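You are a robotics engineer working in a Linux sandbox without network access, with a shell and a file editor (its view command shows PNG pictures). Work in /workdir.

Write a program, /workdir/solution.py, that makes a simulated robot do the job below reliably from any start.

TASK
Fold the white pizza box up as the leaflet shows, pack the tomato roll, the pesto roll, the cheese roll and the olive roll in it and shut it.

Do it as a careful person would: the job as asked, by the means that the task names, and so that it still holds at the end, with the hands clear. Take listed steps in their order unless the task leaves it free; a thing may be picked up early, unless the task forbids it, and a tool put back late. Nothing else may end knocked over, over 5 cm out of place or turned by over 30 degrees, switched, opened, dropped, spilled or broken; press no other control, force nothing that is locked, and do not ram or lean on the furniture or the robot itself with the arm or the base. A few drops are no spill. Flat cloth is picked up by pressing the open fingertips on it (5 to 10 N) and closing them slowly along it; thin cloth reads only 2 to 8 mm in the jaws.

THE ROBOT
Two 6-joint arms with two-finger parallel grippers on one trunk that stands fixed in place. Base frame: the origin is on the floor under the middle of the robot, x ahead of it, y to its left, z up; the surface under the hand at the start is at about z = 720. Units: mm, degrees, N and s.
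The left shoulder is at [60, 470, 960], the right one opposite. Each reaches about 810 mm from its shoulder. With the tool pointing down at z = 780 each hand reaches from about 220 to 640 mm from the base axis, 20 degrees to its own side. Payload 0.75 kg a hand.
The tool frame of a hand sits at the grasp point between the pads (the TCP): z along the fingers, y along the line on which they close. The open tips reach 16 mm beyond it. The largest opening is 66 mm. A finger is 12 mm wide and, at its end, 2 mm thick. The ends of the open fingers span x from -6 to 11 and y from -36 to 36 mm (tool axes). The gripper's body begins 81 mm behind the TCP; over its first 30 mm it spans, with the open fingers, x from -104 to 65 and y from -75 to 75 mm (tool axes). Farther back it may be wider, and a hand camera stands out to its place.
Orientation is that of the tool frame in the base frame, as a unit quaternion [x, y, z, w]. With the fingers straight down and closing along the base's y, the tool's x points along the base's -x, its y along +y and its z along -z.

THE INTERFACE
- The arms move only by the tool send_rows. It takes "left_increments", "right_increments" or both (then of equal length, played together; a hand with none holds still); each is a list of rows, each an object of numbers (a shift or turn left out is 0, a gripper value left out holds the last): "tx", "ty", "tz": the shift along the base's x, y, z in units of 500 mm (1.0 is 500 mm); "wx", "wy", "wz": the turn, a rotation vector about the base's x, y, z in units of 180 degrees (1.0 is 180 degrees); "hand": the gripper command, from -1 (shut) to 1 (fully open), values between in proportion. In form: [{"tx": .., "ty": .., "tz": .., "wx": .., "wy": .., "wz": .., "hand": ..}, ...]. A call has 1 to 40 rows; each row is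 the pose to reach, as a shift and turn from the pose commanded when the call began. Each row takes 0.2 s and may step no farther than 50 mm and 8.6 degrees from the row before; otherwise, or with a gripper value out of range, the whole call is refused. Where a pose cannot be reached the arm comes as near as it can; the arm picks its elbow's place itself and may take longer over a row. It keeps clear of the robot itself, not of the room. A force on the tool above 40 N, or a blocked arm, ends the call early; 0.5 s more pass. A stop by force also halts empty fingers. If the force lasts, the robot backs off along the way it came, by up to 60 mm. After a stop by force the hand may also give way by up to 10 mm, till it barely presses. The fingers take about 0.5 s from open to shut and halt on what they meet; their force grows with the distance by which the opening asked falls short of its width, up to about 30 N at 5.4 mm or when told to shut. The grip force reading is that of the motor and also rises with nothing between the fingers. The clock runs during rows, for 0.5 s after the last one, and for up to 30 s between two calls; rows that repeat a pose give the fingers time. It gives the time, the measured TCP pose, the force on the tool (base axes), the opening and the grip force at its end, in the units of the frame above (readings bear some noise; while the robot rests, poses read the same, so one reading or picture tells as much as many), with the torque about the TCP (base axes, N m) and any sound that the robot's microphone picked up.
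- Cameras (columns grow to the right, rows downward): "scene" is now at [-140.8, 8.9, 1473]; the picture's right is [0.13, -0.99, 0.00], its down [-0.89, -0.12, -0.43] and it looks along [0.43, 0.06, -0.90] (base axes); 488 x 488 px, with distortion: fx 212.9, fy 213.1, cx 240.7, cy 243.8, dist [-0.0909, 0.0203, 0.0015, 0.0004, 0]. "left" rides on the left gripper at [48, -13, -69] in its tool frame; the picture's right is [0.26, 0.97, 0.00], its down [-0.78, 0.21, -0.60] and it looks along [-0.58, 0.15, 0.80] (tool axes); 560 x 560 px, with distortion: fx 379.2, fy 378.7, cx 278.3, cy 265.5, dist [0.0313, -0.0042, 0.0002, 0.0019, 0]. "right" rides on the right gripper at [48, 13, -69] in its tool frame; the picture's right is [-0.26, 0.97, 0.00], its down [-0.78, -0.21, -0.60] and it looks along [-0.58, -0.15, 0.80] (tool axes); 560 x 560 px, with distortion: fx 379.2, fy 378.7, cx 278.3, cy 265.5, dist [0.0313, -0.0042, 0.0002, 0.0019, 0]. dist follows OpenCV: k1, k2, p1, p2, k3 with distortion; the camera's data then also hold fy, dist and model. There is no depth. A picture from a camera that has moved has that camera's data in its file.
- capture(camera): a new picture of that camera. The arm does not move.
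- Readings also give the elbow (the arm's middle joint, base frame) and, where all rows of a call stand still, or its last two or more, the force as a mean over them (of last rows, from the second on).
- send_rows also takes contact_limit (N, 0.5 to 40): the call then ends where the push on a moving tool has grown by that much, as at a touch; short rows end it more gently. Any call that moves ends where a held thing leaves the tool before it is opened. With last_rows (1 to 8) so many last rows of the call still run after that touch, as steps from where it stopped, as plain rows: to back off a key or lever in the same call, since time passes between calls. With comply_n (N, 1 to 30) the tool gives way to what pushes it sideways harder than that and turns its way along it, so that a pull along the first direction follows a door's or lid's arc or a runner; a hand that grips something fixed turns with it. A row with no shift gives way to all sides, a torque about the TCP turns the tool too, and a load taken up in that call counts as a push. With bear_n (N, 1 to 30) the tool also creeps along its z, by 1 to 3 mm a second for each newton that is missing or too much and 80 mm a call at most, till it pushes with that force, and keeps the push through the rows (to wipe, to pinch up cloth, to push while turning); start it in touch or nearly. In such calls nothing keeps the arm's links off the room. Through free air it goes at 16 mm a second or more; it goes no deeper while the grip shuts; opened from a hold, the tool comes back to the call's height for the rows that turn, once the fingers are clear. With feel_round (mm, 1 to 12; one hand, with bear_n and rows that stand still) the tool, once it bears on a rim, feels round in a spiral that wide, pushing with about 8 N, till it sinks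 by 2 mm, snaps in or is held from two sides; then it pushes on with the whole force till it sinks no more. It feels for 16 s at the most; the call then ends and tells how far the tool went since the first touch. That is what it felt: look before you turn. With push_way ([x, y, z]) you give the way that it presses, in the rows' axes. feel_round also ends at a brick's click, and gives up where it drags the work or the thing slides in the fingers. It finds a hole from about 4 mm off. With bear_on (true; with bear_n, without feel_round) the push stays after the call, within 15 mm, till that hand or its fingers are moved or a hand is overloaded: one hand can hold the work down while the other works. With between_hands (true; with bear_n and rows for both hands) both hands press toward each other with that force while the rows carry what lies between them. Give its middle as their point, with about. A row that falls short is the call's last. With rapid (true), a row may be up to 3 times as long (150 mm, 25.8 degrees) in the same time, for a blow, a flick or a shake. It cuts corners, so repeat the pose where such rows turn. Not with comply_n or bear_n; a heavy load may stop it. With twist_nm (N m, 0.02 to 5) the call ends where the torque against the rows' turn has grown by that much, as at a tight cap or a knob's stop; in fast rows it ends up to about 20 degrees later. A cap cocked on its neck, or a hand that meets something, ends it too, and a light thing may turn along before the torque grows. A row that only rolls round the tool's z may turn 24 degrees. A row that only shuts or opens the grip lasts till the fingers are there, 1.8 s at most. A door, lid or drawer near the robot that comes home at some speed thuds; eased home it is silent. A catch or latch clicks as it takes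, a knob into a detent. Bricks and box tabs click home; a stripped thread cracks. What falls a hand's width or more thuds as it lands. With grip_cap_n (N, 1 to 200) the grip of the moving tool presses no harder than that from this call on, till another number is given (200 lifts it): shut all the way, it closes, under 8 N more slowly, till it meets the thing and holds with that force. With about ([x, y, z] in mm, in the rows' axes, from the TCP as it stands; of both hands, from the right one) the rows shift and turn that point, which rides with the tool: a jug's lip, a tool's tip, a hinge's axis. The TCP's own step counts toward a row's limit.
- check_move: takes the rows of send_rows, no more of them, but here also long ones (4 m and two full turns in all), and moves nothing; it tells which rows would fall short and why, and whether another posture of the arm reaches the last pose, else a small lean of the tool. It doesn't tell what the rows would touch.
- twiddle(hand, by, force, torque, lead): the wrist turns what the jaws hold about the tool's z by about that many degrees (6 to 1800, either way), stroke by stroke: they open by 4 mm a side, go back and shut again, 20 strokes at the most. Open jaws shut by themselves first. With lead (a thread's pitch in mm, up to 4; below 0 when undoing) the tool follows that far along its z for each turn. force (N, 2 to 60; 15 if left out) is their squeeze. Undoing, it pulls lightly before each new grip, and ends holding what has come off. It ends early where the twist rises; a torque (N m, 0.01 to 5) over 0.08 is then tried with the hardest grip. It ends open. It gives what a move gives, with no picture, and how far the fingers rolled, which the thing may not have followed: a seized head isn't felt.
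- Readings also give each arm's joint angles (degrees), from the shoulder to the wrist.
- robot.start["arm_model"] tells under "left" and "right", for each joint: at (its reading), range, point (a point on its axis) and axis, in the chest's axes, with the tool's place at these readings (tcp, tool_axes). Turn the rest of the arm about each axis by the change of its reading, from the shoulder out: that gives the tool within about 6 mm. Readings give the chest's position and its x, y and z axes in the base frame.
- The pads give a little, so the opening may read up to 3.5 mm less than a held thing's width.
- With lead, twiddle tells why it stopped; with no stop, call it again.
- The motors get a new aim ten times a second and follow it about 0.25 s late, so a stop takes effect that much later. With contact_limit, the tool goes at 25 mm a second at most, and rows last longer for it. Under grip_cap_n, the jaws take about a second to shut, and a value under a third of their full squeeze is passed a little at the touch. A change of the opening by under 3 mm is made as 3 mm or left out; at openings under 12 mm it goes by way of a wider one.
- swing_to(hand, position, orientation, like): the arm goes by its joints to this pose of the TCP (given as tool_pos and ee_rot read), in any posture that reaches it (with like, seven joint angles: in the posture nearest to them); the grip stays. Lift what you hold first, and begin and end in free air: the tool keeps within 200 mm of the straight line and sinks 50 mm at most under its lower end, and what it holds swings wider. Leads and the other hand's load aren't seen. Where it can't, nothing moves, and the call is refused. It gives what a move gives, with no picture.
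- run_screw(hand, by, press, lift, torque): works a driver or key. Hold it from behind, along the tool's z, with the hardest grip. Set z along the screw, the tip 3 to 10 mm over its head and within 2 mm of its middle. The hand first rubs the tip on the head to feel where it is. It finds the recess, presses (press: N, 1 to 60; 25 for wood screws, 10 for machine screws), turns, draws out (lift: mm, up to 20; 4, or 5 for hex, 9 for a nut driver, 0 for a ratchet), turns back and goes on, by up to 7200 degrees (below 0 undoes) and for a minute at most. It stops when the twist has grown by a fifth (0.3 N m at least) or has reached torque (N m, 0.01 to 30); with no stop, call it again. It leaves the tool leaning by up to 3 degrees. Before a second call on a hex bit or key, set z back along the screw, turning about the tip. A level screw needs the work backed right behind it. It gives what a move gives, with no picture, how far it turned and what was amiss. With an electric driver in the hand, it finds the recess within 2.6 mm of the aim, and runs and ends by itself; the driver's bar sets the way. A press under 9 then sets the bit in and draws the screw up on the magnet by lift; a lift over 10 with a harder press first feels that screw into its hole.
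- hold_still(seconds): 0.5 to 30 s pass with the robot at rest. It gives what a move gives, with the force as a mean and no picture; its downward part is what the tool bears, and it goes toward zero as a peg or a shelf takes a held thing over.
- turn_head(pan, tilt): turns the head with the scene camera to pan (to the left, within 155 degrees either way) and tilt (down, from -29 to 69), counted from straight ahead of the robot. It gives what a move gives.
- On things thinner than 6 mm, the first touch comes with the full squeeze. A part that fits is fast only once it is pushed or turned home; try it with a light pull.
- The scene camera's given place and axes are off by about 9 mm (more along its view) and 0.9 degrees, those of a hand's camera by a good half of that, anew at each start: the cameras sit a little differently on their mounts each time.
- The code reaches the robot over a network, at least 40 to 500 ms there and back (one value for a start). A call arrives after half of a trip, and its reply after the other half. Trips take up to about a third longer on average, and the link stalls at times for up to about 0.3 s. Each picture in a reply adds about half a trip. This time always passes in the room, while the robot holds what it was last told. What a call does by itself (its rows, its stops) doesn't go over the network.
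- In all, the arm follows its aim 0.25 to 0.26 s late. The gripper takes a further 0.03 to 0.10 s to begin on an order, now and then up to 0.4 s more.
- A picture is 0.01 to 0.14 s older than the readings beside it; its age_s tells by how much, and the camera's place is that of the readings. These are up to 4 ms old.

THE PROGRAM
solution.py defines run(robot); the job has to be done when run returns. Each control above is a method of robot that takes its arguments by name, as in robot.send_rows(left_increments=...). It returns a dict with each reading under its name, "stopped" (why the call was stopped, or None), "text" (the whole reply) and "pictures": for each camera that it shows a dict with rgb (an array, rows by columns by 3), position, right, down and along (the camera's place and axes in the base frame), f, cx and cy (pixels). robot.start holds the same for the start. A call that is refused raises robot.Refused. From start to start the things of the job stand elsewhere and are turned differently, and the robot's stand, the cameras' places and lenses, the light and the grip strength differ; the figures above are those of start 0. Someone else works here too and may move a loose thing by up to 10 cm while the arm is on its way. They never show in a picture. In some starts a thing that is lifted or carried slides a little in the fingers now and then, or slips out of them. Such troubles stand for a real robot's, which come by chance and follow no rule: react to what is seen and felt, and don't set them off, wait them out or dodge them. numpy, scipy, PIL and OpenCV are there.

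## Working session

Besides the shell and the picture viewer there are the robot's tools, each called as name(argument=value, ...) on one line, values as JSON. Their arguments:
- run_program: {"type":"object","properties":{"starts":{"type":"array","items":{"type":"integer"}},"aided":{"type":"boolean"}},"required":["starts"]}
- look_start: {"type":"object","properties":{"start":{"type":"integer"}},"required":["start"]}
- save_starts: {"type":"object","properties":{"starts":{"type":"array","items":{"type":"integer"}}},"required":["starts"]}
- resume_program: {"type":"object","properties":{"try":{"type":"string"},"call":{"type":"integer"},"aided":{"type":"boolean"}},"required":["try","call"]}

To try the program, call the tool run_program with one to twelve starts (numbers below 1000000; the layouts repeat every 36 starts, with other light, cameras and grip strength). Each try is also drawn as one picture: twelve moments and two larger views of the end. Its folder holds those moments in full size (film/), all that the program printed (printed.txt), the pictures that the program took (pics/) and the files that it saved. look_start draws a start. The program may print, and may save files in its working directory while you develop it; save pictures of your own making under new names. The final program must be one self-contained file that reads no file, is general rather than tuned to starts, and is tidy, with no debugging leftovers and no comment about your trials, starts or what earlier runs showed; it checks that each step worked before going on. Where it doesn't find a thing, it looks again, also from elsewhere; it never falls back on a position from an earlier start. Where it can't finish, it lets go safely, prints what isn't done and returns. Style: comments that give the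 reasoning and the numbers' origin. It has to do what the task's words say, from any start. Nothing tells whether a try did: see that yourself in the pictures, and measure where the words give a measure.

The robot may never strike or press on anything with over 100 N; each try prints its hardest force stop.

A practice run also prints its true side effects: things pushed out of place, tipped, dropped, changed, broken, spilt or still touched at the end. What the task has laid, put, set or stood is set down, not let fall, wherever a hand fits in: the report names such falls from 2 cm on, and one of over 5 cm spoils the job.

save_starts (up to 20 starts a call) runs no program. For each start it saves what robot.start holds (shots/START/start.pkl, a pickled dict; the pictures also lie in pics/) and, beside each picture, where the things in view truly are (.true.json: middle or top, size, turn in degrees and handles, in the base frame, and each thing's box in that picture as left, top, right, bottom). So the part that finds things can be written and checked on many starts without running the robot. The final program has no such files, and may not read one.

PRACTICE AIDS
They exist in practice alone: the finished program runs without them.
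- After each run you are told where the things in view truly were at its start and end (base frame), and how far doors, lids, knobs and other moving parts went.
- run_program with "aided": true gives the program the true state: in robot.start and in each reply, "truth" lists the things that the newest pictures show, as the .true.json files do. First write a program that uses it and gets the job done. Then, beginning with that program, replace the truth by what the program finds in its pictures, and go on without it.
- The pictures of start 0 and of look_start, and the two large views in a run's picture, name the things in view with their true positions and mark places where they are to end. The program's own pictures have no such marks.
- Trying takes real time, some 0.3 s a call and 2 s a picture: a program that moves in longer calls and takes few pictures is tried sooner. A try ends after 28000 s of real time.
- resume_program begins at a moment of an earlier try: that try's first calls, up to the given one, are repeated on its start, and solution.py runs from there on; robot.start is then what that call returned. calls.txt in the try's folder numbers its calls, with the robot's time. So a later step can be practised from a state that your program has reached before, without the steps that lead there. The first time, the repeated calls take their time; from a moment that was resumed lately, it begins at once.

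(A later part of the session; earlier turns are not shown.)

```bash
cd /workdir && cat src/b_see.py src/c_food.py
```

```text
# ----------------------------------------------------------------------------------- the box

CARD = 3.0  # its thickness; the creases turn about the middle of it


def mirrored(half):
    return half + [(-u, v) for u, v in half[::-1]]


def panel_table():
    """name: (parent, a point of its crease, the way out from the crease, convex outline).

    All in the flat blank's own axes, as measured in close pictures of it: from the middle of
    the floor, v towards the lid and u to the right of that, which is away from the robot.
    """
    def strip(parent, half_width, crease, end):
        outline = mirrored([(half_width, crease), (half_width, end)])
        return parent, (0, crease), 90 * np.sign(end), outline

    panels = {'floor': (None, (0, 0), 0, mirrored([(99, -94), (99, 94)])),
              'front wall': strip('floor', 100, -94, -145.1),
              'wall top': strip('front wall', 95.5, -145.1, -152),
              'inner wall': strip('wall top', 95.5, -152, -201.5),
              'back wall': strip('floor', 99, 94, 145),
              'lid': strip('back wall', 94.3, 145, 323),
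              'lid flap': ('lid', (0, 323), 90, mirrored([(88, 323), (79, 364.5)]))}
    side = [(99, -91), (150.2, -91), (150.2, 91), (99, 91)]
    ear = [(102.2, 90.7), (148.2, 90.7), (148.2, 129), (140, 150), (102.2, 150)]
    wing = [(94.3, 149.5), (105, 152.5), (120, 166.5), (137, 194), (137, 298), (94.3, 315)]
    for name, s in (('far', 1), ('near', -1)):
        panels[name + ' side'] = 'floor', (s * 99, 0), 90 - s * 90, np.array(side) * [s, 1]
        panels[name + ' wing'] = 'lid', (s * 94.3, 285), 90 - s * 90, np.array(wing) * [s, 1]
        for end, e in (('front', -1), ('back', 1)):
            outline = np.array(ear) * [s, e]
            panels[f'{name} {end} ear'] = name + ' side', (s * 127, e * 90.7), e * 90, outline
    return panels


class Panel:
    """One stiff piece of the card, with points along its rim and all over it."""

    def __init__(self, parent, crease, way_out, outline):
        self.parent, self.crease, self.way_out = parent, np.array([*crease, 0.0]), way_out
        corners = np.array(outline, float)
        ends = np.roll(corners, -1, 0)
        lengths = np.linalg.norm(ends - corners, axis=1)
        normals = (ends - corners)[:, ::-1] * [1, -1] / lengths[:, None]
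        self.normals = normals * np.sign(((corners - corners.mean(0)) * normals).sum(1))[:, None]
        self.limits = (corners * self.normals).sum(1)
        rim = [[*(a + (b - a) * t), 0, *normal, 0]
               for a, b, normal, length in zip(corners, ends, self.normals, lengths) if length > 8
               for t in np.linspace(3 / length, 1 - 3 / length, max(2, int(length / 5)))]
        self.rim, self.outward = np.hsplit(np.array(rim), 2)
        self.width = ((corners - crease) @ ray(way_out)).max()
        low, high = corners.min(0), corners.max(0)
        grid = np.mgrid[low[0]:high[0]:22, low[1]:high[1]:22, 0:1].reshape(3, -1).T
        self.inside = grid[self.holds(grid)]

    def holds(self, points, margin=0.0):
        return (points[:, :2] @ self.normals.T <= self.limits + margin).all(1)


PANELS = {name: Panel(*shape) for name, shape in panel_table().items()}
for piece in PANELS.values():
    piece.cut = ~np.any([other.holds(piece.rim + piece.outward, 0.1) for other in PANELS.values()], 0)


class Box:
    """The box's spot (x, y, yaw) and the angles of its creases, 0 when flat."""

    def __init__(self, spot, angles=()):
        self.spot = np.array(spot, float)
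        self.angles = {**dict.fromkeys(PANELS, 0.0), **dict(angles)}

    def but(self, spot=None, angles=()):
        return Box(self.spot if spot is None else spot, {**self.angles, **dict(angles)})

    def frames(self):
        """name: (shift, axes) that take the flat blank's points to where that panel is now."""
        frames = {None: (place(self.spot, [0, 0, CARD / 2]), rz(self.spot[2]))}
        for name, panel in PANELS.items():
            shift, axes = frames[panel.parent]
            if self.angles[name]:
                folded = axes @ rz(panel.way_out) @ ry(-self.angles[name]) @ rz(-panel.way_out)
                shift, axes = shift + (axes - folded) @ panel.crease, folded
            frames[name] = shift, axes
        return frames

    def crease(self, name):
        """A point of a crease, and axes there: x out along the unfolded flap, z out of its inside."""
        panel = PANELS[name]
        shift, axes = self.frames()[panel.parent]
        return shift + axes @ panel.crease, axes @ rz(panel.way_out)

    def cloud(self, every=3):
        """Points all over the card, with every so many of those along the rims."""
        frames = self.frames()
        return np.vstack([frames[name][0] + np.vstack([panel.rim[::every], panel.inside]) @ frames[name][1].T
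                          for name, panel in PANELS.items()])

    def edges(self, eye):
        """The rim points that, seen from eye, have white card on one side only.

        Gives for each its panel's number and, on the flat blank, the point, the way to the dark
        side and the way along the rim.
        """
        frames, found = self.frames(), []
        for k, (name, panel) in enumerate(PANELS.items()):
            shift, axes = frames[name]
            local_eye = axes.T @ (eye - shift)
            sight = local_eye - panel.rim
            sight /= np.linalg.norm(sight, axis=1)[:, None]
            face, along = np.sign(local_eye[2]) * UP, np.cross(panel.outward, UP)
            # Rims that no crease joins to another panel show their brown cut, if they face the eye.
            brown = panel.cut & ((sight * panel.outward).sum(1) > 0.4)
            # An upright outer face may get its light from the table alone, and then looks like wood.
            white = (local_eye[2] > 0 or axes[2, 2] < -0.5) & (brown | (abs(sight[:, 2]) > 0.08))
            same = np.ones((len(sight), 1))
            found += [np.c_[k * same, panel.rim + face * CARD / 2, panel.outward - np.outer(brown, face),
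                            along, panel.outward, brown, 0 * same][white],
                      np.c_[k * same, panel.rim - face * CARD / 2, face * same,
                            along, -face * same, brown, same][brown]]
        found = np.vstack(found)
        owner, (flat, dark, along, off) = found[:, 0].astype(int), np.hsplit(found[:, 1:13], 4)
        brown, rear = found[:, 13:].T > 0
        beside, hidden, backed = self.points(owner, flat + 2 * off), False, False
        for k, (name, panel) in enumerate(PANELS.items()):
            shift, axes = frames[name]
            local_eye, sight = axes.T @ (eye - shift), (beside - eye) @ axes
            depth = -local_eye[2] / np.where(sight[:, 2] == 0, 1e-9, sight[:, 2])
            hit = (owner != k) & (depth > 0) & panel.holds(local_eye + sight * depth[:, None], 1.5)
            hidden, backed = hidden | hit & (depth < 1), backed | hit
        # A cut's rear rim shows only against white card, a face's rim only against its cut or wood.
        seen = ~hidden & np.where(rear, backed, brown | ~backed)
        return owner[seen], flat[seen], dark[seen], along[seen]

    def points(self, owner, flat):
        frames = self.frames()
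        shifts, axes = (np.array([frames[name][k] for name in PANELS]) for k in (0, 1))
        return shifts[owner] + np.einsum('nij,nj->ni', axes[owner], flat)


def outer_face(end, lengths, angles):
    """(v, z) on the card's outside, so far along each panel before (-1) or behind (1) the floor."""
    total = np.cumsum(angles)
    v, z = [94, CARD / 2] + ray(total) @ lengths + CARD / 2 * ray(total[-1] - 90)
    return np.array([end * v, z])


def carried_by(name):
    """The numbers of a panel and of those that hang on it."""
    family = {name}
    for other, panel in PANELS.items():
        if panel.parent in family:
            family.add(other)
    return [k for k, other in enumerate(PANELS) if other in family]


# ------------------------------------------------------------------------------------ seeing

def camera_of(picture):
    u, _, v = np.linalg.svd(np.array([picture['right'], picture['down'], picture['along']]).T)
    return np.array(picture['position'], float), u @ v


class View:
    """A picture with its lens, and the place of its camera."""

    def __init__(self, picture, arm=None):
        self.rgb = picture['rgb'].astype(np.float32)
        self.lens = [picture[key] for key in ('f', 'fy', 'cx', 'cy')] + list(picture['dist'][:4])
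        self.told = self.camera = camera_of(picture)
        if arm:
            self.side, self.q = arm.side, arm.q.copy()
            self.camera = self.corrected(arm.errors)
        smooth = cv2.GaussianBlur(self.rgb, (0, 0), 0.8)
        red, green, blue = np.moveaxis(smooth, 2, 0)
        # The robot is the only large black thing over the table.
        dark = (smooth.max(2) < 0.36 * np.percentile(smooth.max(2), 90)).astype(np.uint8)
        size = 11 if arm else 3
        dark = cv2.morphologyEx(dark, cv2.MORPH_OPEN, np.ones((size, size)))
        self.open = cv2.dilate(dark, np.ones((size + 2, size + 2))) == 0
        # Wood and the card's brown cut have about half as much blue as red, whatever the shade;
        # the board has three fifths as much green as red, the table four fifths.
        self.white = (blue - 0.5 * red) / 100
        self.reddish = (red - green) / (red + 20) / 0.2
        self.bright = np.log(green + 20)

    def corrected(self, errors):
        """The hand camera's place, given the errors of its arm."""
        (read, read_axes), (true, axes) = forward(self.side, self.q), forward(self.side, self.q + errors[:6])
        return (true + axes @ (read_axes.T @ (self.told[0] - read) + errors[6:9]),
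                axes @ turn(errors[9:]) @ read_axes.T @ self.told[1])

    def pixels(self, points, camera=None):
        centre, axes = camera or self.camera
        fx, fy, cx, cy, k1, k2, p1, p2 = self.lens
        x, y, z = np.moveaxis((points - centre) @ axes, -1, 0)
        x, y = x / np.maximum(z, 5), y / np.maximum(z, 5)
        r = np.minimum(x * x + y * y, 3)  # beyond the picture's corners the lens model fails
        radial = 1 + k1 * r + k2 * r * r
        return np.stack([fx * (x * radial + 2 * p1 * x * y + p2 * (r + 2 * x * x)) + cx,
                         fy * (y * radial + 2 * p2 * x * y + p1 * (r + 2 * y * y)) + cy], -1)

    def sample(self, image, pixels):
        """The image at the nearest pixels; 0 outside it."""
        padded = np.pad(image, [(1, 1)] * 2 + [(0, 0)] * (image.ndim - 2))
        index = np.clip(pixels + 1.5, 0, len(padded) - 1).astype(int)
        return padded[index[..., 1], index[..., 0]]

    def normals(self, points, outward, along):
        """Pixels of edge points, and the edge's outward normal in the picture."""
        pixels = self.pixels(points)
        across = (self.pixels(points + along) - pixels)[:, ::-1] * [1, -1]
        across *= np.sign((across * (self.pixels(points + outward) - pixels)).sum(1))[:, None]
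        return pixels, across / (np.linalg.norm(across, axis=1)[:, None] + 1e-9)

    def slopes(self, image, blur):
        """The way in which the image falls; every clear edge counts the same, as about 1."""
        smooth = cv2.GaussianBlur(image, (0, 0), blur)
        slopes = -np.dstack(np.gradient(smooth)[::-1]) * blur * 2.5 / 0.35
        slopes /= np.maximum(1, np.linalg.norm(slopes, axis=2))[..., None]
        return slopes * self.open[..., None]

    def search(self, images, edges, spot, reach, turns, step):
        """Slide and turn a thing's edges (points, outward, along) to where an image falls off."""
        pixel = np.linalg.norm(place(spot, [0, 0, 0]) - self.camera[0]) / self.lens[0]
        slopes = np.stack([self.slopes(image, max(1.2, 0.7 * step / pixel)) for image in images], 2)
        shifts = np.mgrid[-reach:reach + 1:step, -reach:reach + 1:step, 0:1].reshape(3, -1).T
        middle, best = place(spot, [0, 0, 0]), (-np.inf, spot)
        points, outward, along = (e[::len(e) // 150 + 1] for e in edges)
        for angle in turns:
            axes = rz(angle)
            turned = middle + (points - middle) @ axes.T
            normals = self.normals(turned, outward @ axes.T, along @ axes.T)[1]
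            found = self.sample(slopes, self.pixels(turned + shifts[:, None]))
            score = np.einsum('spik,pk->spi', found, normals).max(2).mean(1)
            best = max(best, (score.max(), spot + [*shifts[score.argmax(), :2], angle]), key=lambda b: b[0])
        return best

    def nearest_edges(self, image, pixels, normals, reach):
        """Where the image falls most steeply near each pixel, along its normal, and if it does."""
        steps = np.arange(-reach - 1, reach + 1.1, 0.5)
        probes = pixels[:, None] + normals[:, None] * steps[:, None]
        values = map_coordinates(image, [probes[..., 1], probes[..., 0]], order=1, mode='nearest')
        fall = (values[:, :-2] - values[:, 2:]) * self.sample(self.open, probes[:, 1:-1])
        k = (fall * np.exp(-0.5 * (steps[1:-1] / reach) ** 2))[:, 1:-1].argmax(1) + 1
        before, peak, after = (fall[np.arange(len(k)), k + i] for i in (-1, 0, 1))
        vertex = 0.5 * (before - after) / np.minimum(before - 2 * peak + after, -1e-6)
        return pixels + normals * (steps[1:-1][k] + 0.5 * np.clip(vertex, -1, 1))[:, None], peak > 0.06

    def box_edges(self, box, edges=None):
        """The box's visible edges in the base frame: points, outward and along."""
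        owner, flat, outward, along = edges or box.edges(self.camera[0])
        points = box.points(owner, flat)
        return points, box.points(owner, flat + outward) - points, box.points(owner, flat + along) - points

    def scan(self, box, name):
        """The box with that angle of a crease at which its flap's edges show best."""
        slopes = self.slopes(self.white, 2.5)

        def score(trial):
            pixels, normals = self.normals(*self.box_edges(trial))
            # An edge that is in plain view and doesn't show counts against the angle, and so
            # does a difference from what is expected.
            return ((self.sample(slopes, pixels) * normals).sum() - 0.35 * self.sample(self.open, pixels).sum()
                    - abs(trial.angles[name] - box.angles[name]) / 12)

        return max((box.but(angles={name: angle}) for angle in range(-20, 93, 4)), key=score)

    def fit(self, box, creases=(), reaches=(9, 5, 3), doubt=40, slack=1):
        """Fit the box's spot, which may be off by doubt mm, and these creases to the nearest edges.

        The camera may be off by slack times 1.5 mm and 0.3 degrees. Gives the box, the edges
        found (points, pixels, normals), and for each panel how many were found and looked for.
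        """
        start, first_camera = box, self.camera
        spread = np.r_[doubt, doubt, doubt / 3, slack * np.repeat([1.5, 0.3], 3), [15] * len(creases)]

        def guess(x):
            angles = {name: start.angles[name] + change for name, change in zip(creases, x[9:])}
            return start.but(start.spot + x[:3], angles), (first_camera[0] + x[3:6], turn(x[6:9]) @ first_camera[1])

        def misses(x):
            trial, camera = guess(x)
            return ((self.pixels(trial.points(owner, flat), camera) - found) * normals).sum(1)

        x = np.zeros(len(spread))
        for reach in reaches:
            edges = box.edges(self.camera[0])
            pixels, normals = self.normals(*self.box_edges(box, edges))
            in_view = self.sample(self.open, pixels)
            found, good = self.nearest_edges(self.white, pixels, normals, reach)
            owner, flat, found, normals = (e[good & in_view] for e in (edges[0], edges[1], found, normals))
            for _ in range(3):
                # Far misses are other edges. Neighbours err alike, so each counts as 2.5 px off.
                weight = 0.4 / np.sqrt(1 + (misses(x) / max(0.6, reach / 5)) ** 2)
                x = least_squares(lambda x: np.r_[weight * misses(x), x / spread], x, max_nfev=2).x
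            box, self.camera = guess(x)
        close = abs(misses(x)) < 1.5
        counts = np.array([np.bincount(o, minlength=len(PANELS)) for o in (owner[close], edges[0][in_view])])
        self.camera = first_camera
        return box, (box.points(owner, flat)[close], found[close], normals[close]), counts

    def vagueness(self, box, creases):
        """How far off a fit to this view would leave the spot and the creases, in mm and degrees."""
        owner, flat, *_ = edges = box.edges(self.camera[0])
        pixels, normals = self.normals(*self.box_edges(box, edges))
        trials = ([box.but(box.spot + step) for step in np.eye(3)]
                  + [box.but(angles={name: box.angles[name] + 1}) for name in creases])
        # Raised flaps stand less surely than what lies on the table.
        weight = np.where(box.points(owner, flat)[:, 2] < TABLE + 8, 0.4, 0.2) * self.sample(self.open, pixels)
        j = weight * [((self.pixels(trial.points(owner, flat)) - pixels) * normals).sum(1) for trial in trials]
        return np.sqrt(np.trace(np.linalg.inv(j @ j.T + 0.01 * np.eye(len(j)))))

    def locate(self, box, creases, reach):
        """The box as the picture shows it, within reach mm of its spot, after the share of its edges found."""
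        turns = np.linspace(-1, 1, 9 + reach // 10) * reach / 4
        spot = self.search([self.white], self.box_edges(box), box.spot, reach, turns, 4 + reach / 30)[1]
        box = self.fit(box.but(spot))[0]
        for name in creases:
            box = self.scan(box, name)
        box, _, (found, sought) = self.fit(box, creases)
        for panels in map(carried_by, creases[:1]):
            if found[panels].sum() < max(5, 0.5 * sought[panels].sum()):
                return 0, box
        return found.sum() / max(66, sought.sum()), box

    def from_above(self, image, middle, reach, step):
        """The image on the level plane through middle, rows along x, and where it is in view."""
        grid = middle + np.moveaxis(np.mgrid[-reach:reach:step, -reach:reach:step, 0:1][..., 0], 0, 2)
        pixels = self.pixels(grid).astype(np.float32)
        return grid, cv2.remap(image, pixels, None, cv2.INTER_LINEAR), self.sample(self.open, pixels)


# ----------------------------------------------------------------------- the board and rolls

BOARD_HALF, BOARD_HEIGHT = 97.0, 12.0  # it measures 190 by 200
ROLL_RADIUS, ROLL_HEIGHT = 26.5, 20.0
ROLLS = ('tomato', 'pesto', 'cheese', 'olive')


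def board_edges(spot):
    """Points along the board's rim, with the ways outward and along."""
    rim = np.array([[BOARD_HALF, t, BOARD_HEIGHT / 2, 1, 0, 0, 0, 1, 0] for t in range(-88, 89, 8)], float)
    rim = np.vstack([(rim.reshape(-1, 3) @ rz(k).T).reshape(-1, 9) for k in range(0, 360, 90)])
    return place(spot, rim[:, :3]), rim[:, 3:6] @ rz(spot[2]).T, rim[:, 6:] @ rz(spot[2]).T


def find_board(view, near, reach):
    """The spot of the board, which is square enough for its yaw to count within 90 degrees."""
    # It is redder than the table, and brighter than the room beyond the table's edge.
    spot, images = np.array([*near[:2], 0.0]), (view.reddish, view.bright)
    score, spot = view.search(images, board_edges(spot), spot, reach, range(-45, 45, 5), 8)
    _, spot = view.search(images, board_edges(spot), spot, 9, range(-4, 5), 1.5)
    return spot if score > 0.42 else None


def find_rolls(view, middle, reach):
    """The rolls whose tops are level with middle: (filling, the middle of the top)."""
    grid, rgb, clear = view.from_above(view.rgb, middle, reach, 1.0)
    # On a spiral all edges face its middle. Doubled angles make dark and light edges alike.
    smooth = cv2.GaussianBlur(np.log(rgb + 20), (0, 0), 0.8)
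    slope = np.gradient(smooth, axis=0) + 1j * np.gradient(smooth, axis=1)
    facing = (slope ** 2).sum(2) / ((abs(slope) ** 2).sum(2) + 0.04 ** 2) * clear
    x, y = np.mgrid[-27:28, -27:28]
    radius = np.hypot(x, y)
    ring = (radius > 3) & (radius < ROLL_RADIUS)
    kernel = np.exp(2j * np.arctan2(y, x)) * ring / ring.sum()
    score = sum(cv2.filter2D(part(facing), -1, part(kernel), borderType=cv2.BORDER_CONSTANT)
                for part in (np.real, np.imag))
    rolls = []
    while score.max() > 0.31:  # a spiral scores 0.4 to 0.7, straight edges up to 0.25
        top = grid[np.unravel_index(score.argmax(), score.shape)]
        distance = np.linalg.norm(grid - top, axis=2)
        rolls.append((filling(rgb[distance < 19] + 1), top))
        score[distance < 45] = 0
    return sorted(rolls, key=lambda roll: ROLLS.index(roll[0]))


def filling(colours):
    """Which roll has these colours on its top: green, black, red or only yellow with the dough."""
    red, green, _ = colours.T
    if np.percentile(green / red, 85) > 1.08:
        return 'pesto'
    if np.percentile(red, 15) < 0.55 * np.percentile(red, 90):
        return 'olive'
    return 'tomato' if np.percentile(green / red, 15) < 0.55 else 'cheese'
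```

```bash
cd /workdir && cat src/d_bench.py
```

```text
# -------------------------------------------------------------------- looking, holding, moving

# Where the box lies for each piece of work: there both hands reach it, and stay clear of each
# other, of the robot's platform and of the leaflet. The third number is how far inside the
# table's near edge its middle has to be, for the fingers to have the table under them.
SPOTS = {'start far side': (385, 225, 75), 'far side': (385, 225, 75),
         'start near side': (445, 230, 172), 'near side': (425, 230, 75),
         'ears': (412, 258, 75), 'front wall': (420, 78, 75), 'back wall': (420, 40, 75),
         'far wing': (385, 20, 50), 'near wing': (460, 20, 75), 'rolls': (420, 12, 100)}
PARKED = {side: (shoulder + [280, 0, 60], DOWN) for side, shoulder in SHOULDER.items()}
BOARD_LIMIT = -160  # at those spots the blank and the right hand need the table down to this y


class Bench(Rig):
    """The arms, and what they know of the things on the table."""

    def __init__(self, robot):
        super().__init__(robot)
        self.box, self.board = Box((430, 200, 0)), np.array([430, -150, 0.0])  # first guesses
        self.edge = 0  # the x of the table's near edge
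        self.board_home = None  # where the board stood, once it has been moved
        for arm in self.arms:
            arm.lens = View(robot.start['pictures'][arm.side], arm)  # to foresee what it would show
        self.wall_grip = None  # (spin, side lean) while the right hand pinches the front wall

    def obstacles(self):
        rolls = np.mgrid[-90:91:30, -90:91:30, 32:33].reshape(3, -1).T
        return np.vstack([self.box.cloud(), place(self.board, rolls)])

    def spot_for(self, work):
        x, y, inside = SPOTS[work]
        return np.array([max(x, self.edge + inside), y, 0])

    def make_way(self, arm, way):
        """Park the other hand if it is idle and would be close to this one at these joint angles."""
        if arm.other.tip()[2] > TABLE + 65 and any(arm.apart(q) < 15 for q in way if q is not None):
            self.travel(arm.other, PARKED[arm.other.side], self.obstacles(), WIDE)

    def move_to(self, arm, pose, opening=WIDE):
        for _ in range(3):
            self.make_way(arm, self.route(arm, pose, self.obstacles()))
            self.travel(arm, pose, self.obstacles(), opening)
            if np.linalg.norm(arm.pose()[0] - pose[0]) < 30:
                return
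            self.rise(arm, 40)
        raise GiveUp(f'the {arm.side} hand does not get to {pose[0].round()}')

    def park(self, arm):
        self.move_to(arm, PARKED[arm.side])

    def rise(self, arm, height=70):
        arm.goal = arm.pose()[0], arm.goal[1]
        self.make_way(arm, [inverse(arm.side, moved(arm.goal, z * UP), arm.q) for z in (0, height)])
        self.go(arm, moved(arm.goal, height * UP), free=True)

    def shoot(self, arm):
        return View(self.robot.capture(camera=arm.side)['pictures'][arm.side], arm)

    def viewpoints(self, arm, target):
        """Poses from which the hand's camera faces target: the easiest, then ever other ones."""
        obstacles, poses, costs, used = self.obstacles(), [], [], []
        for heading, pitch, distance in product(range(-90, 91, 30), range(-25, 36, 15),
                                                (270, 330, 400, 480, 570, 680)):
            axes = rz(arm.heading(target) + heading) @ ry(pitch) @ DOWN
            position = target - axes @ (arm.mount[0] + arm.mount[1][:, 2] * distance)
            # The leaflet stands at the table's far side, so the hand keeps to the near half.
            if position[0] < 480 and np.linalg.norm(obstacles - position, axis=1).min() > 90:
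                poses.append((position, axes))
                costs.append(arm.strain(poses[-1:]) + abs(heading) / 6 + abs(pitch - 5) / 3
                             + abs(distance - 330) / 8)
        unlike = np.full(len(poses), 60.0)
        while poses and min(costs) < np.inf:
            best = int(np.argmin(costs - unlike))
            yield poses[best]
            costs[best] = np.inf
            turns = [np.linalg.norm(rotvec(axes @ poses[best][1].T)) for _, axes in poses]
            unlike = np.minimum(unlike, turns)

    def views(self, arm, target, count):
        for pose in islice(self.viewpoints(arm, target), count):
            self.move_to(arm, pose)
            yield self.shoot(arm)

    def survey(self):
        """Find the box and the board roughly, with the head's camera."""
        for arm in self.arms:
            self.withdraw(arm)
        for pan in (None, 0, 30, -30):
            if pan is not None:
                self.robot.turn_head(pan=pan, tilt=60)
            view = View(self.robot.capture(camera='scene')['pictures']['scene'])
            box = self.box.but((430, 200, 0))
            score, spot = view.search([view.white], view.box_edges(box), box.spot, 260, range(-60, 61, 4), 11)
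            board = find_board(view, (430, -150), 260)
            if score > 0.35 and board is not None:
                self.box, self.board = view.fit(box.but(spot), reaches=(3, 2))[0], board
                return
        raise GiveUp('the box or the board is not to be seen')

    def find_table_edge(self):
        """The nearest line along y from which on the head's picture is a third brighter."""
        view = View(self.robot.capture(camera='scene')['pictures']['scene'])
        # That camera is off by up to 25 mm on the table; the box, whose spot is known, shows by how much.
        seen = view.search([view.white], view.box_edges(self.box), self.box.spot, 44, range(-4, 5, 2), 4)[1]
        off = np.clip(seen[0] - self.box.spot[0], -25, 25)
        grid, rgb, _ = view.from_above(view.rgb, np.array([420 + off, 200, TABLE]), 400, 4)
        brightness, x = np.log(rgb[..., 0] + 10), grid[:-3, 0, 0] + 6 - off
        rise = np.median(brightness[3:] - brightness[:-3], 1)
        self.edge = x[(rise > 0.3) & (x < self.box.spot[0] - 80) & (x < 400)].max(initial=0)

    def calibrate(self, arm):
        """Find an arm's errors from seven pictures of the card that lies flat."""
        # The joints read up to a few degrees wrong, the wrist's most. The camera sits some
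        # millimetres off on its mount, most along its view, and half a degree askew.
        usual = np.array([1, 1, 1, 3, 3, 3, 4, 4, 7, 0.5, 0.5, 0.5])

        def misses(x):
            return np.concatenate([x[:12] / usual, (x[12:] - self.box.spot) / doubt] + [
                0.5 * ((view.pixels(place(x[12:], points), view.corrected(x[:12])) - pixels) * normals).sum(1)
                for view, points, pixels, normals in seen])

        for _ in range(3):
            # The left arm sets the frame, and the right one is brought to agree with it.
            doubt = np.array([40, 40, 10] if arm is self.left else [2, 2, 0.4])
            seen, x = [], np.r_[arm.errors, self.box.spot]
            for view in self.views(arm, place(self.box.spot, [0, -20, 0]), 7):
                arm.lens.open |= view.open  # only the fingers are dark in every picture
                view.camera, box = view.corrected(x[:12]), self.box.but(x[12:])
                spot = view.search([view.white], view.box_edges(box), box.spot, 130, range(-16, 17, 2), 8)[1]
                box, (points, pixels, normals), counts = view.fit(box.but(spot), (), (20, 10, 5, 3), 3, 15)
                flat = points[:, 2] < TABLE + CARD + 1
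                if flat.sum() > 40 and counts[0].sum() > 0.5 * counts[1].sum():
                    points = (points - place(box.spot, [0, 0, 0])) @ rz(box.spot[2])
                    seen.append((view, points[flat], pixels[flat], normals[flat]))
                    x = least_squares(misses, x, max_nfev=8).x
            if len(seen) >= 4 and np.percentile(abs(misses(x)), 90) < 2 and abs(misses(x)[12:15]).max() < 5:
                arm.errors, self.box = x[:12], self.box.but(x[12:])
                arm.goal = forward(arm.side, arm.aim + arm.errors[:6])
                return
            # The pictures disagree: the box has been moved between them.
            self.survey() if arm is self.left else self.look(self.left)
        raise GiveUp(f'the {arm.side} camera does not show the box clearly')

    def look(self, arm, *creases, or_else=None):
        """Measure the box's spot and these creases with a hand's camera; the first has to show.

        The creases may also have the angles or_else, instead of those expected.
        """
        def vagueness(pose):
            arm.lens.camera = pose[0] + pose[1] @ arm.mount[0], pose[1] @ arm.mount[1]
            return arm.lens.vagueness(self.box, creases[:1])

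        for _ in range(2):
            middle, crease = (self.box.crease(name)[0] for name in ('floor', (creases + ('floor',))[0]))
            poses = list(islice(self.viewpoints(arm, 0.3 * middle + 0.7 * crease), 12))
            # The easier viewpoints come first, and get a start of 8 % each.
            for k in np.argsort([vagueness(pose) * 1.08 ** k for k, pose in enumerate(poses)])[:3]:
                self.move_to(arm, poses[k])
                view = self.shoot(arm)
                guesses = [self.box, self.box.but(angles=or_else)] if or_else else [self.box]
                for reach in (20, 130):
                    share, box = max((view.locate(guess, creases, reach) for guess in guesses), key=lambda b: b[0])
                    if share > 0.6:
                        self.box = box
                        return
            self.survey()
        raise GiveUp(f'the {(creases + ("box",))[0]} is not to be seen')

    def look_at_board(self):
        for _ in range(2):
            for view in self.views(self.right, place(self.board, [0, 0, BOARD_HEIGHT]), 3):
                board = find_board(view, self.board, 140)
                if board is not None:
                    self.board = board
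                    return view
            self.survey()
        raise GiveUp('the board is not to be seen')

    def hover(self, arm, pose_of, opening):
        """Come to pose_of(), and see from there that the box is still where it was."""
        self.move_to(arm, pose_of(), opening)
        box, _, (found, sought) = self.shoot(arm).fit(self.box, (), (14, 7, 4), 4)
        if found.sum() > max(15, 0.4 * sought.sum()):
            self.box = box
        elif sought.sum() > 20:
            before = self.box.spot
            self.look(arm)
            if np.hypot(*(self.box.spot - before)[:2]) > 10:
                raise Astray
            self.move_to(arm, pose_of(), opening)

    def land(self, arm, pose_of, opening, force):
        """Set the fingers down on the box at pose_of() and press with that force."""
        self.hover(arm, lambda: moved(arm.above(pose_of(), 24), 45 * UP), opening)
        self.touch_down(arm, pose_of(), force)

    def touch_down(self, arm, pose, force):
        self.go(arm, arm.above(pose, 24), free=True)
        self.go(arm, arm.above(pose, 7), mm=8, free=True)
        self.go(arm, pose, push=-2 * UP, mm=4)
        # The push counts from the height at which the fingers have come to rest.
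        self.go(arm, moved(pose, (arm.pose()[0] - pose[0]) * UP), push=-force * UP, rest=1)

    def pinning(self, arm, point):
        """The pose that pins the card down at a point, leaning out of the other hand's way."""
        def pose(way):
            return leaning(point, arm.heading(point) + way[0], way[1])

        return pose(arm.choose(product((0, -25, 25), range(0, 43, 3)),
                               lambda w: [arm.above(pose(w), 24), pose(w)],
                               lambda w: abs(w[0]) + abs(w[1] - 35) / 2))

    def hold(self, arm, u, v, opening=WIDE, force=10):
        if arm.push.any():
            if np.linalg.norm(arm.tip() - place(self.box.spot, [u, v, CARD])) < 15:
                return
            self.rise(arm)
        self.land(arm, lambda: self.pinning(arm, place(self.box.spot, [u, v, CARD])), opening, force)

    def withdraw(self, arm):
        """Let go of the box and get out of the way."""
        if arm is self.right and self.wall_grip:
            self.grip(arm, 30, rest=1)
            self.wall_grip = None
        if arm.tip()[2] < TABLE + 65:
            self.rise(arm)
        self.park(arm)

    def across(self, point, spin, lean=0, side_lean=0, gap=0, spot=None):
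        """The hand over the box's middle line, with its body leaning toward the front by lean.

        With a spin of 0 or 180 it closes along v, and a gap puts the rear fingertip (below 0,
        the front one) on the point (v, z); with 90 or -90 it closes along u.
        """
        spot = self.box.spot if spot is None else spot
        axes = rz(spot[2]) @ rx(lean) @ ry(-side_lean) @ rz(spin) @ DOWN
        return at(place(spot, [0, *point]), axes, gap * ray(spin)[0])

    def slide(self, spot):
        """Bring the box to a spot. It can be turned only by a wall, and else keeps its yaw."""
        angles = self.box.angles
        for attempt in range(5):
            off, shut = self.box.spot - spot, angles['lid'] > 75
            by_wall = angles['far side'] > 70 and max(spot[0], self.box.spot[0]) < 485 and not shut
            if np.hypot(*off[:2]) < 10 + 3 * attempt and (abs(off[2]) < 3 + attempt or not by_wall):
                return
            with suppress(Astray):
                if not by_wall:
                    self.drag_box(spot, [0, 45, 54] if shut else [0, 40, CARD], 7 + attempt)
                elif angles['front wall'] > 80:
                    self.carry_by_front(spot)
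                else:
                    self.carry_by_side(spot)
            self.look(self.left)
        raise GiveUp('the box does not slide')

    def drag(self, arm, shift, force, mm):
        """Fingers grip better than the table does, so what they press on comes along."""
        pull = 0.4 * shift / max(np.linalg.norm(shift), 1)
        self.go(arm, moved(arm.goal, shift), mm=mm, push=force * (pull - UP))
        self.rise(arm)

    def drag_box(self, goal, point, force):
        def pose(spin):
            return at(place(self.box.spot, point), rz(self.box.spot[2] + spin) @ DOWN)

        def shift():
            return np.append(goal[:2] - self.box.spot[:2], 0)

        arm = self.left
        self.withdraw(self.right)
        spin = arm.choose(range(0, 360, 30), lambda k: [arm.above(pose(k), 24), pose(k), moved(pose(k), shift())])
        self.land(arm, lambda: pose(spin), WIDE, force)
        self.drag(arm, shift(), force, 10)
        self.box = self.box.but(self.box.spot + shift())

    def carry_by_side(self, spot):
        def pose(where, way):
            out, spin, v, lean = way
            axes = rz(where[2]) @ ry(4 * out) @ rx(lean) @ rz(spin) @ DOWN
            return at(place(where, [101 * out, v, 28]), axes)

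        arm = self.left
        self.withdraw(self.right)
        sides = [out for out, name in ((-1, 'near side'), (1, 'far side')) if self.box.angles[name] > 70]
        way = arm.choose(product(sides, (90, -90), (-60, 0, 60), range(-30, 31, 15)),
                         lambda w: [pose(where, w) for where in np.linspace(self.box.spot, spot, 3)],
                         lambda w: abs(w[3]) + abs(w[2]) / 20)
        self.pinch(arm, lambda: pose(self.box.spot, way), 70 * UP)
        self.go(arm, pose(spot, way), degrees=4, rest=1)
        self.box = self.box.but(spot)
        self.grip(arm, 30, rest=1)
        self.rise(arm)

    def pinch(self, arm, pose_of, away):
        """Shut the fingers on upright card at pose_of(), coming from away."""
        self.hover(arm, lambda: moved(pose_of(), away), 44)
        self.go(arm, pose_of(), free=True)
        self.grip(arm, 0)

    def take_front(self):
        """Pinch the double front wall, in a way that reaches all the spots for the lid's folds."""
        def pose(way, spot=None):
            return self.across((-90.5, 34), way[0], 0, way[1], spot=spot)

        if not self.wall_grip:
            spots = self.box.spot, self.spot_for('far wing'), self.spot_for('near wing')
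            way = self.right.choose(product((0, 180), range(0, 31, 10)),
                                    lambda w: [pose(w, spot) for spot in spots],
                                    lambda w: w[1] / 5)
            self.pinch(self.right, lambda: pose(way), 70 * UP)
            self.wall_grip = way

    def carry_by_front(self, spot):
        self.take_front()
        spin, side_lean = self.wall_grip
        self.go(self.right, self.across((-90.5, 33.5), spin, 0, side_lean, spot=spot), mm=12, degrees=4, rest=1)
        self.box = self.box.but(spot)

    def slide_board(self, goal):
        """Drag the board to goal (x, y), with the fingers pressed on it between the rolls."""
        arm = self.right
        for attempt in range(5):
            view = self.look_at_board()
            if np.hypot(*(self.board[:2] - goal)) < 12 + 3 * attempt:
                return
            middle = place(self.board, [0, 0, BOARD_HEIGHT])
            tops = [top for _, top in find_rolls(view, middle + ROLL_HEIGHT * UP, 140)]

            def crowding(point):
                return sum(max(0, 58 - np.hypot(*(top - point)[:2])) for top in tops)

            point = min(place(self.board, np.mgrid[-50:51:5, -50:51:5, 12:13].reshape(3, -1).T),
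                        key=lambda p: 10 * crowding(p) + np.linalg.norm(p - middle))
            shift = np.array([*(goal - self.board[:2]), 0])

            pose = arm.choose((leaning(point, arm.heading(point) + heading, lean)
                               for heading, lean in product((0, -20, 20), range(0, 41, 5))),
                              lambda p: [moved(p, 80 * UP), arm.above(p, 24), p, moved(p, shift)],
                              lambda p: np.degrees(np.arccos(-p[1][2, 2])) / 2)
            self.move_to(arm, moved(pose, 80 * UP), 34)
            tops = [top for _, top in find_rolls(self.shoot(arm), point + ROLL_HEIGHT * UP, 110)]
            if crowding(point) > 12:  # the board or a roll has been moved meanwhile
                continue
            if self.board_home is None:
                self.board_home = self.board[:2]
            force = 10 + 2 * attempt
            self.go(arm, moved(pose, 35 * UP), free=True)
            self.touch_down(arm, pose, force)
            self.drag(arm, shift, force, 8)
            self.board = self.board + shift
        raise GiveUp('the board does not slide')
```

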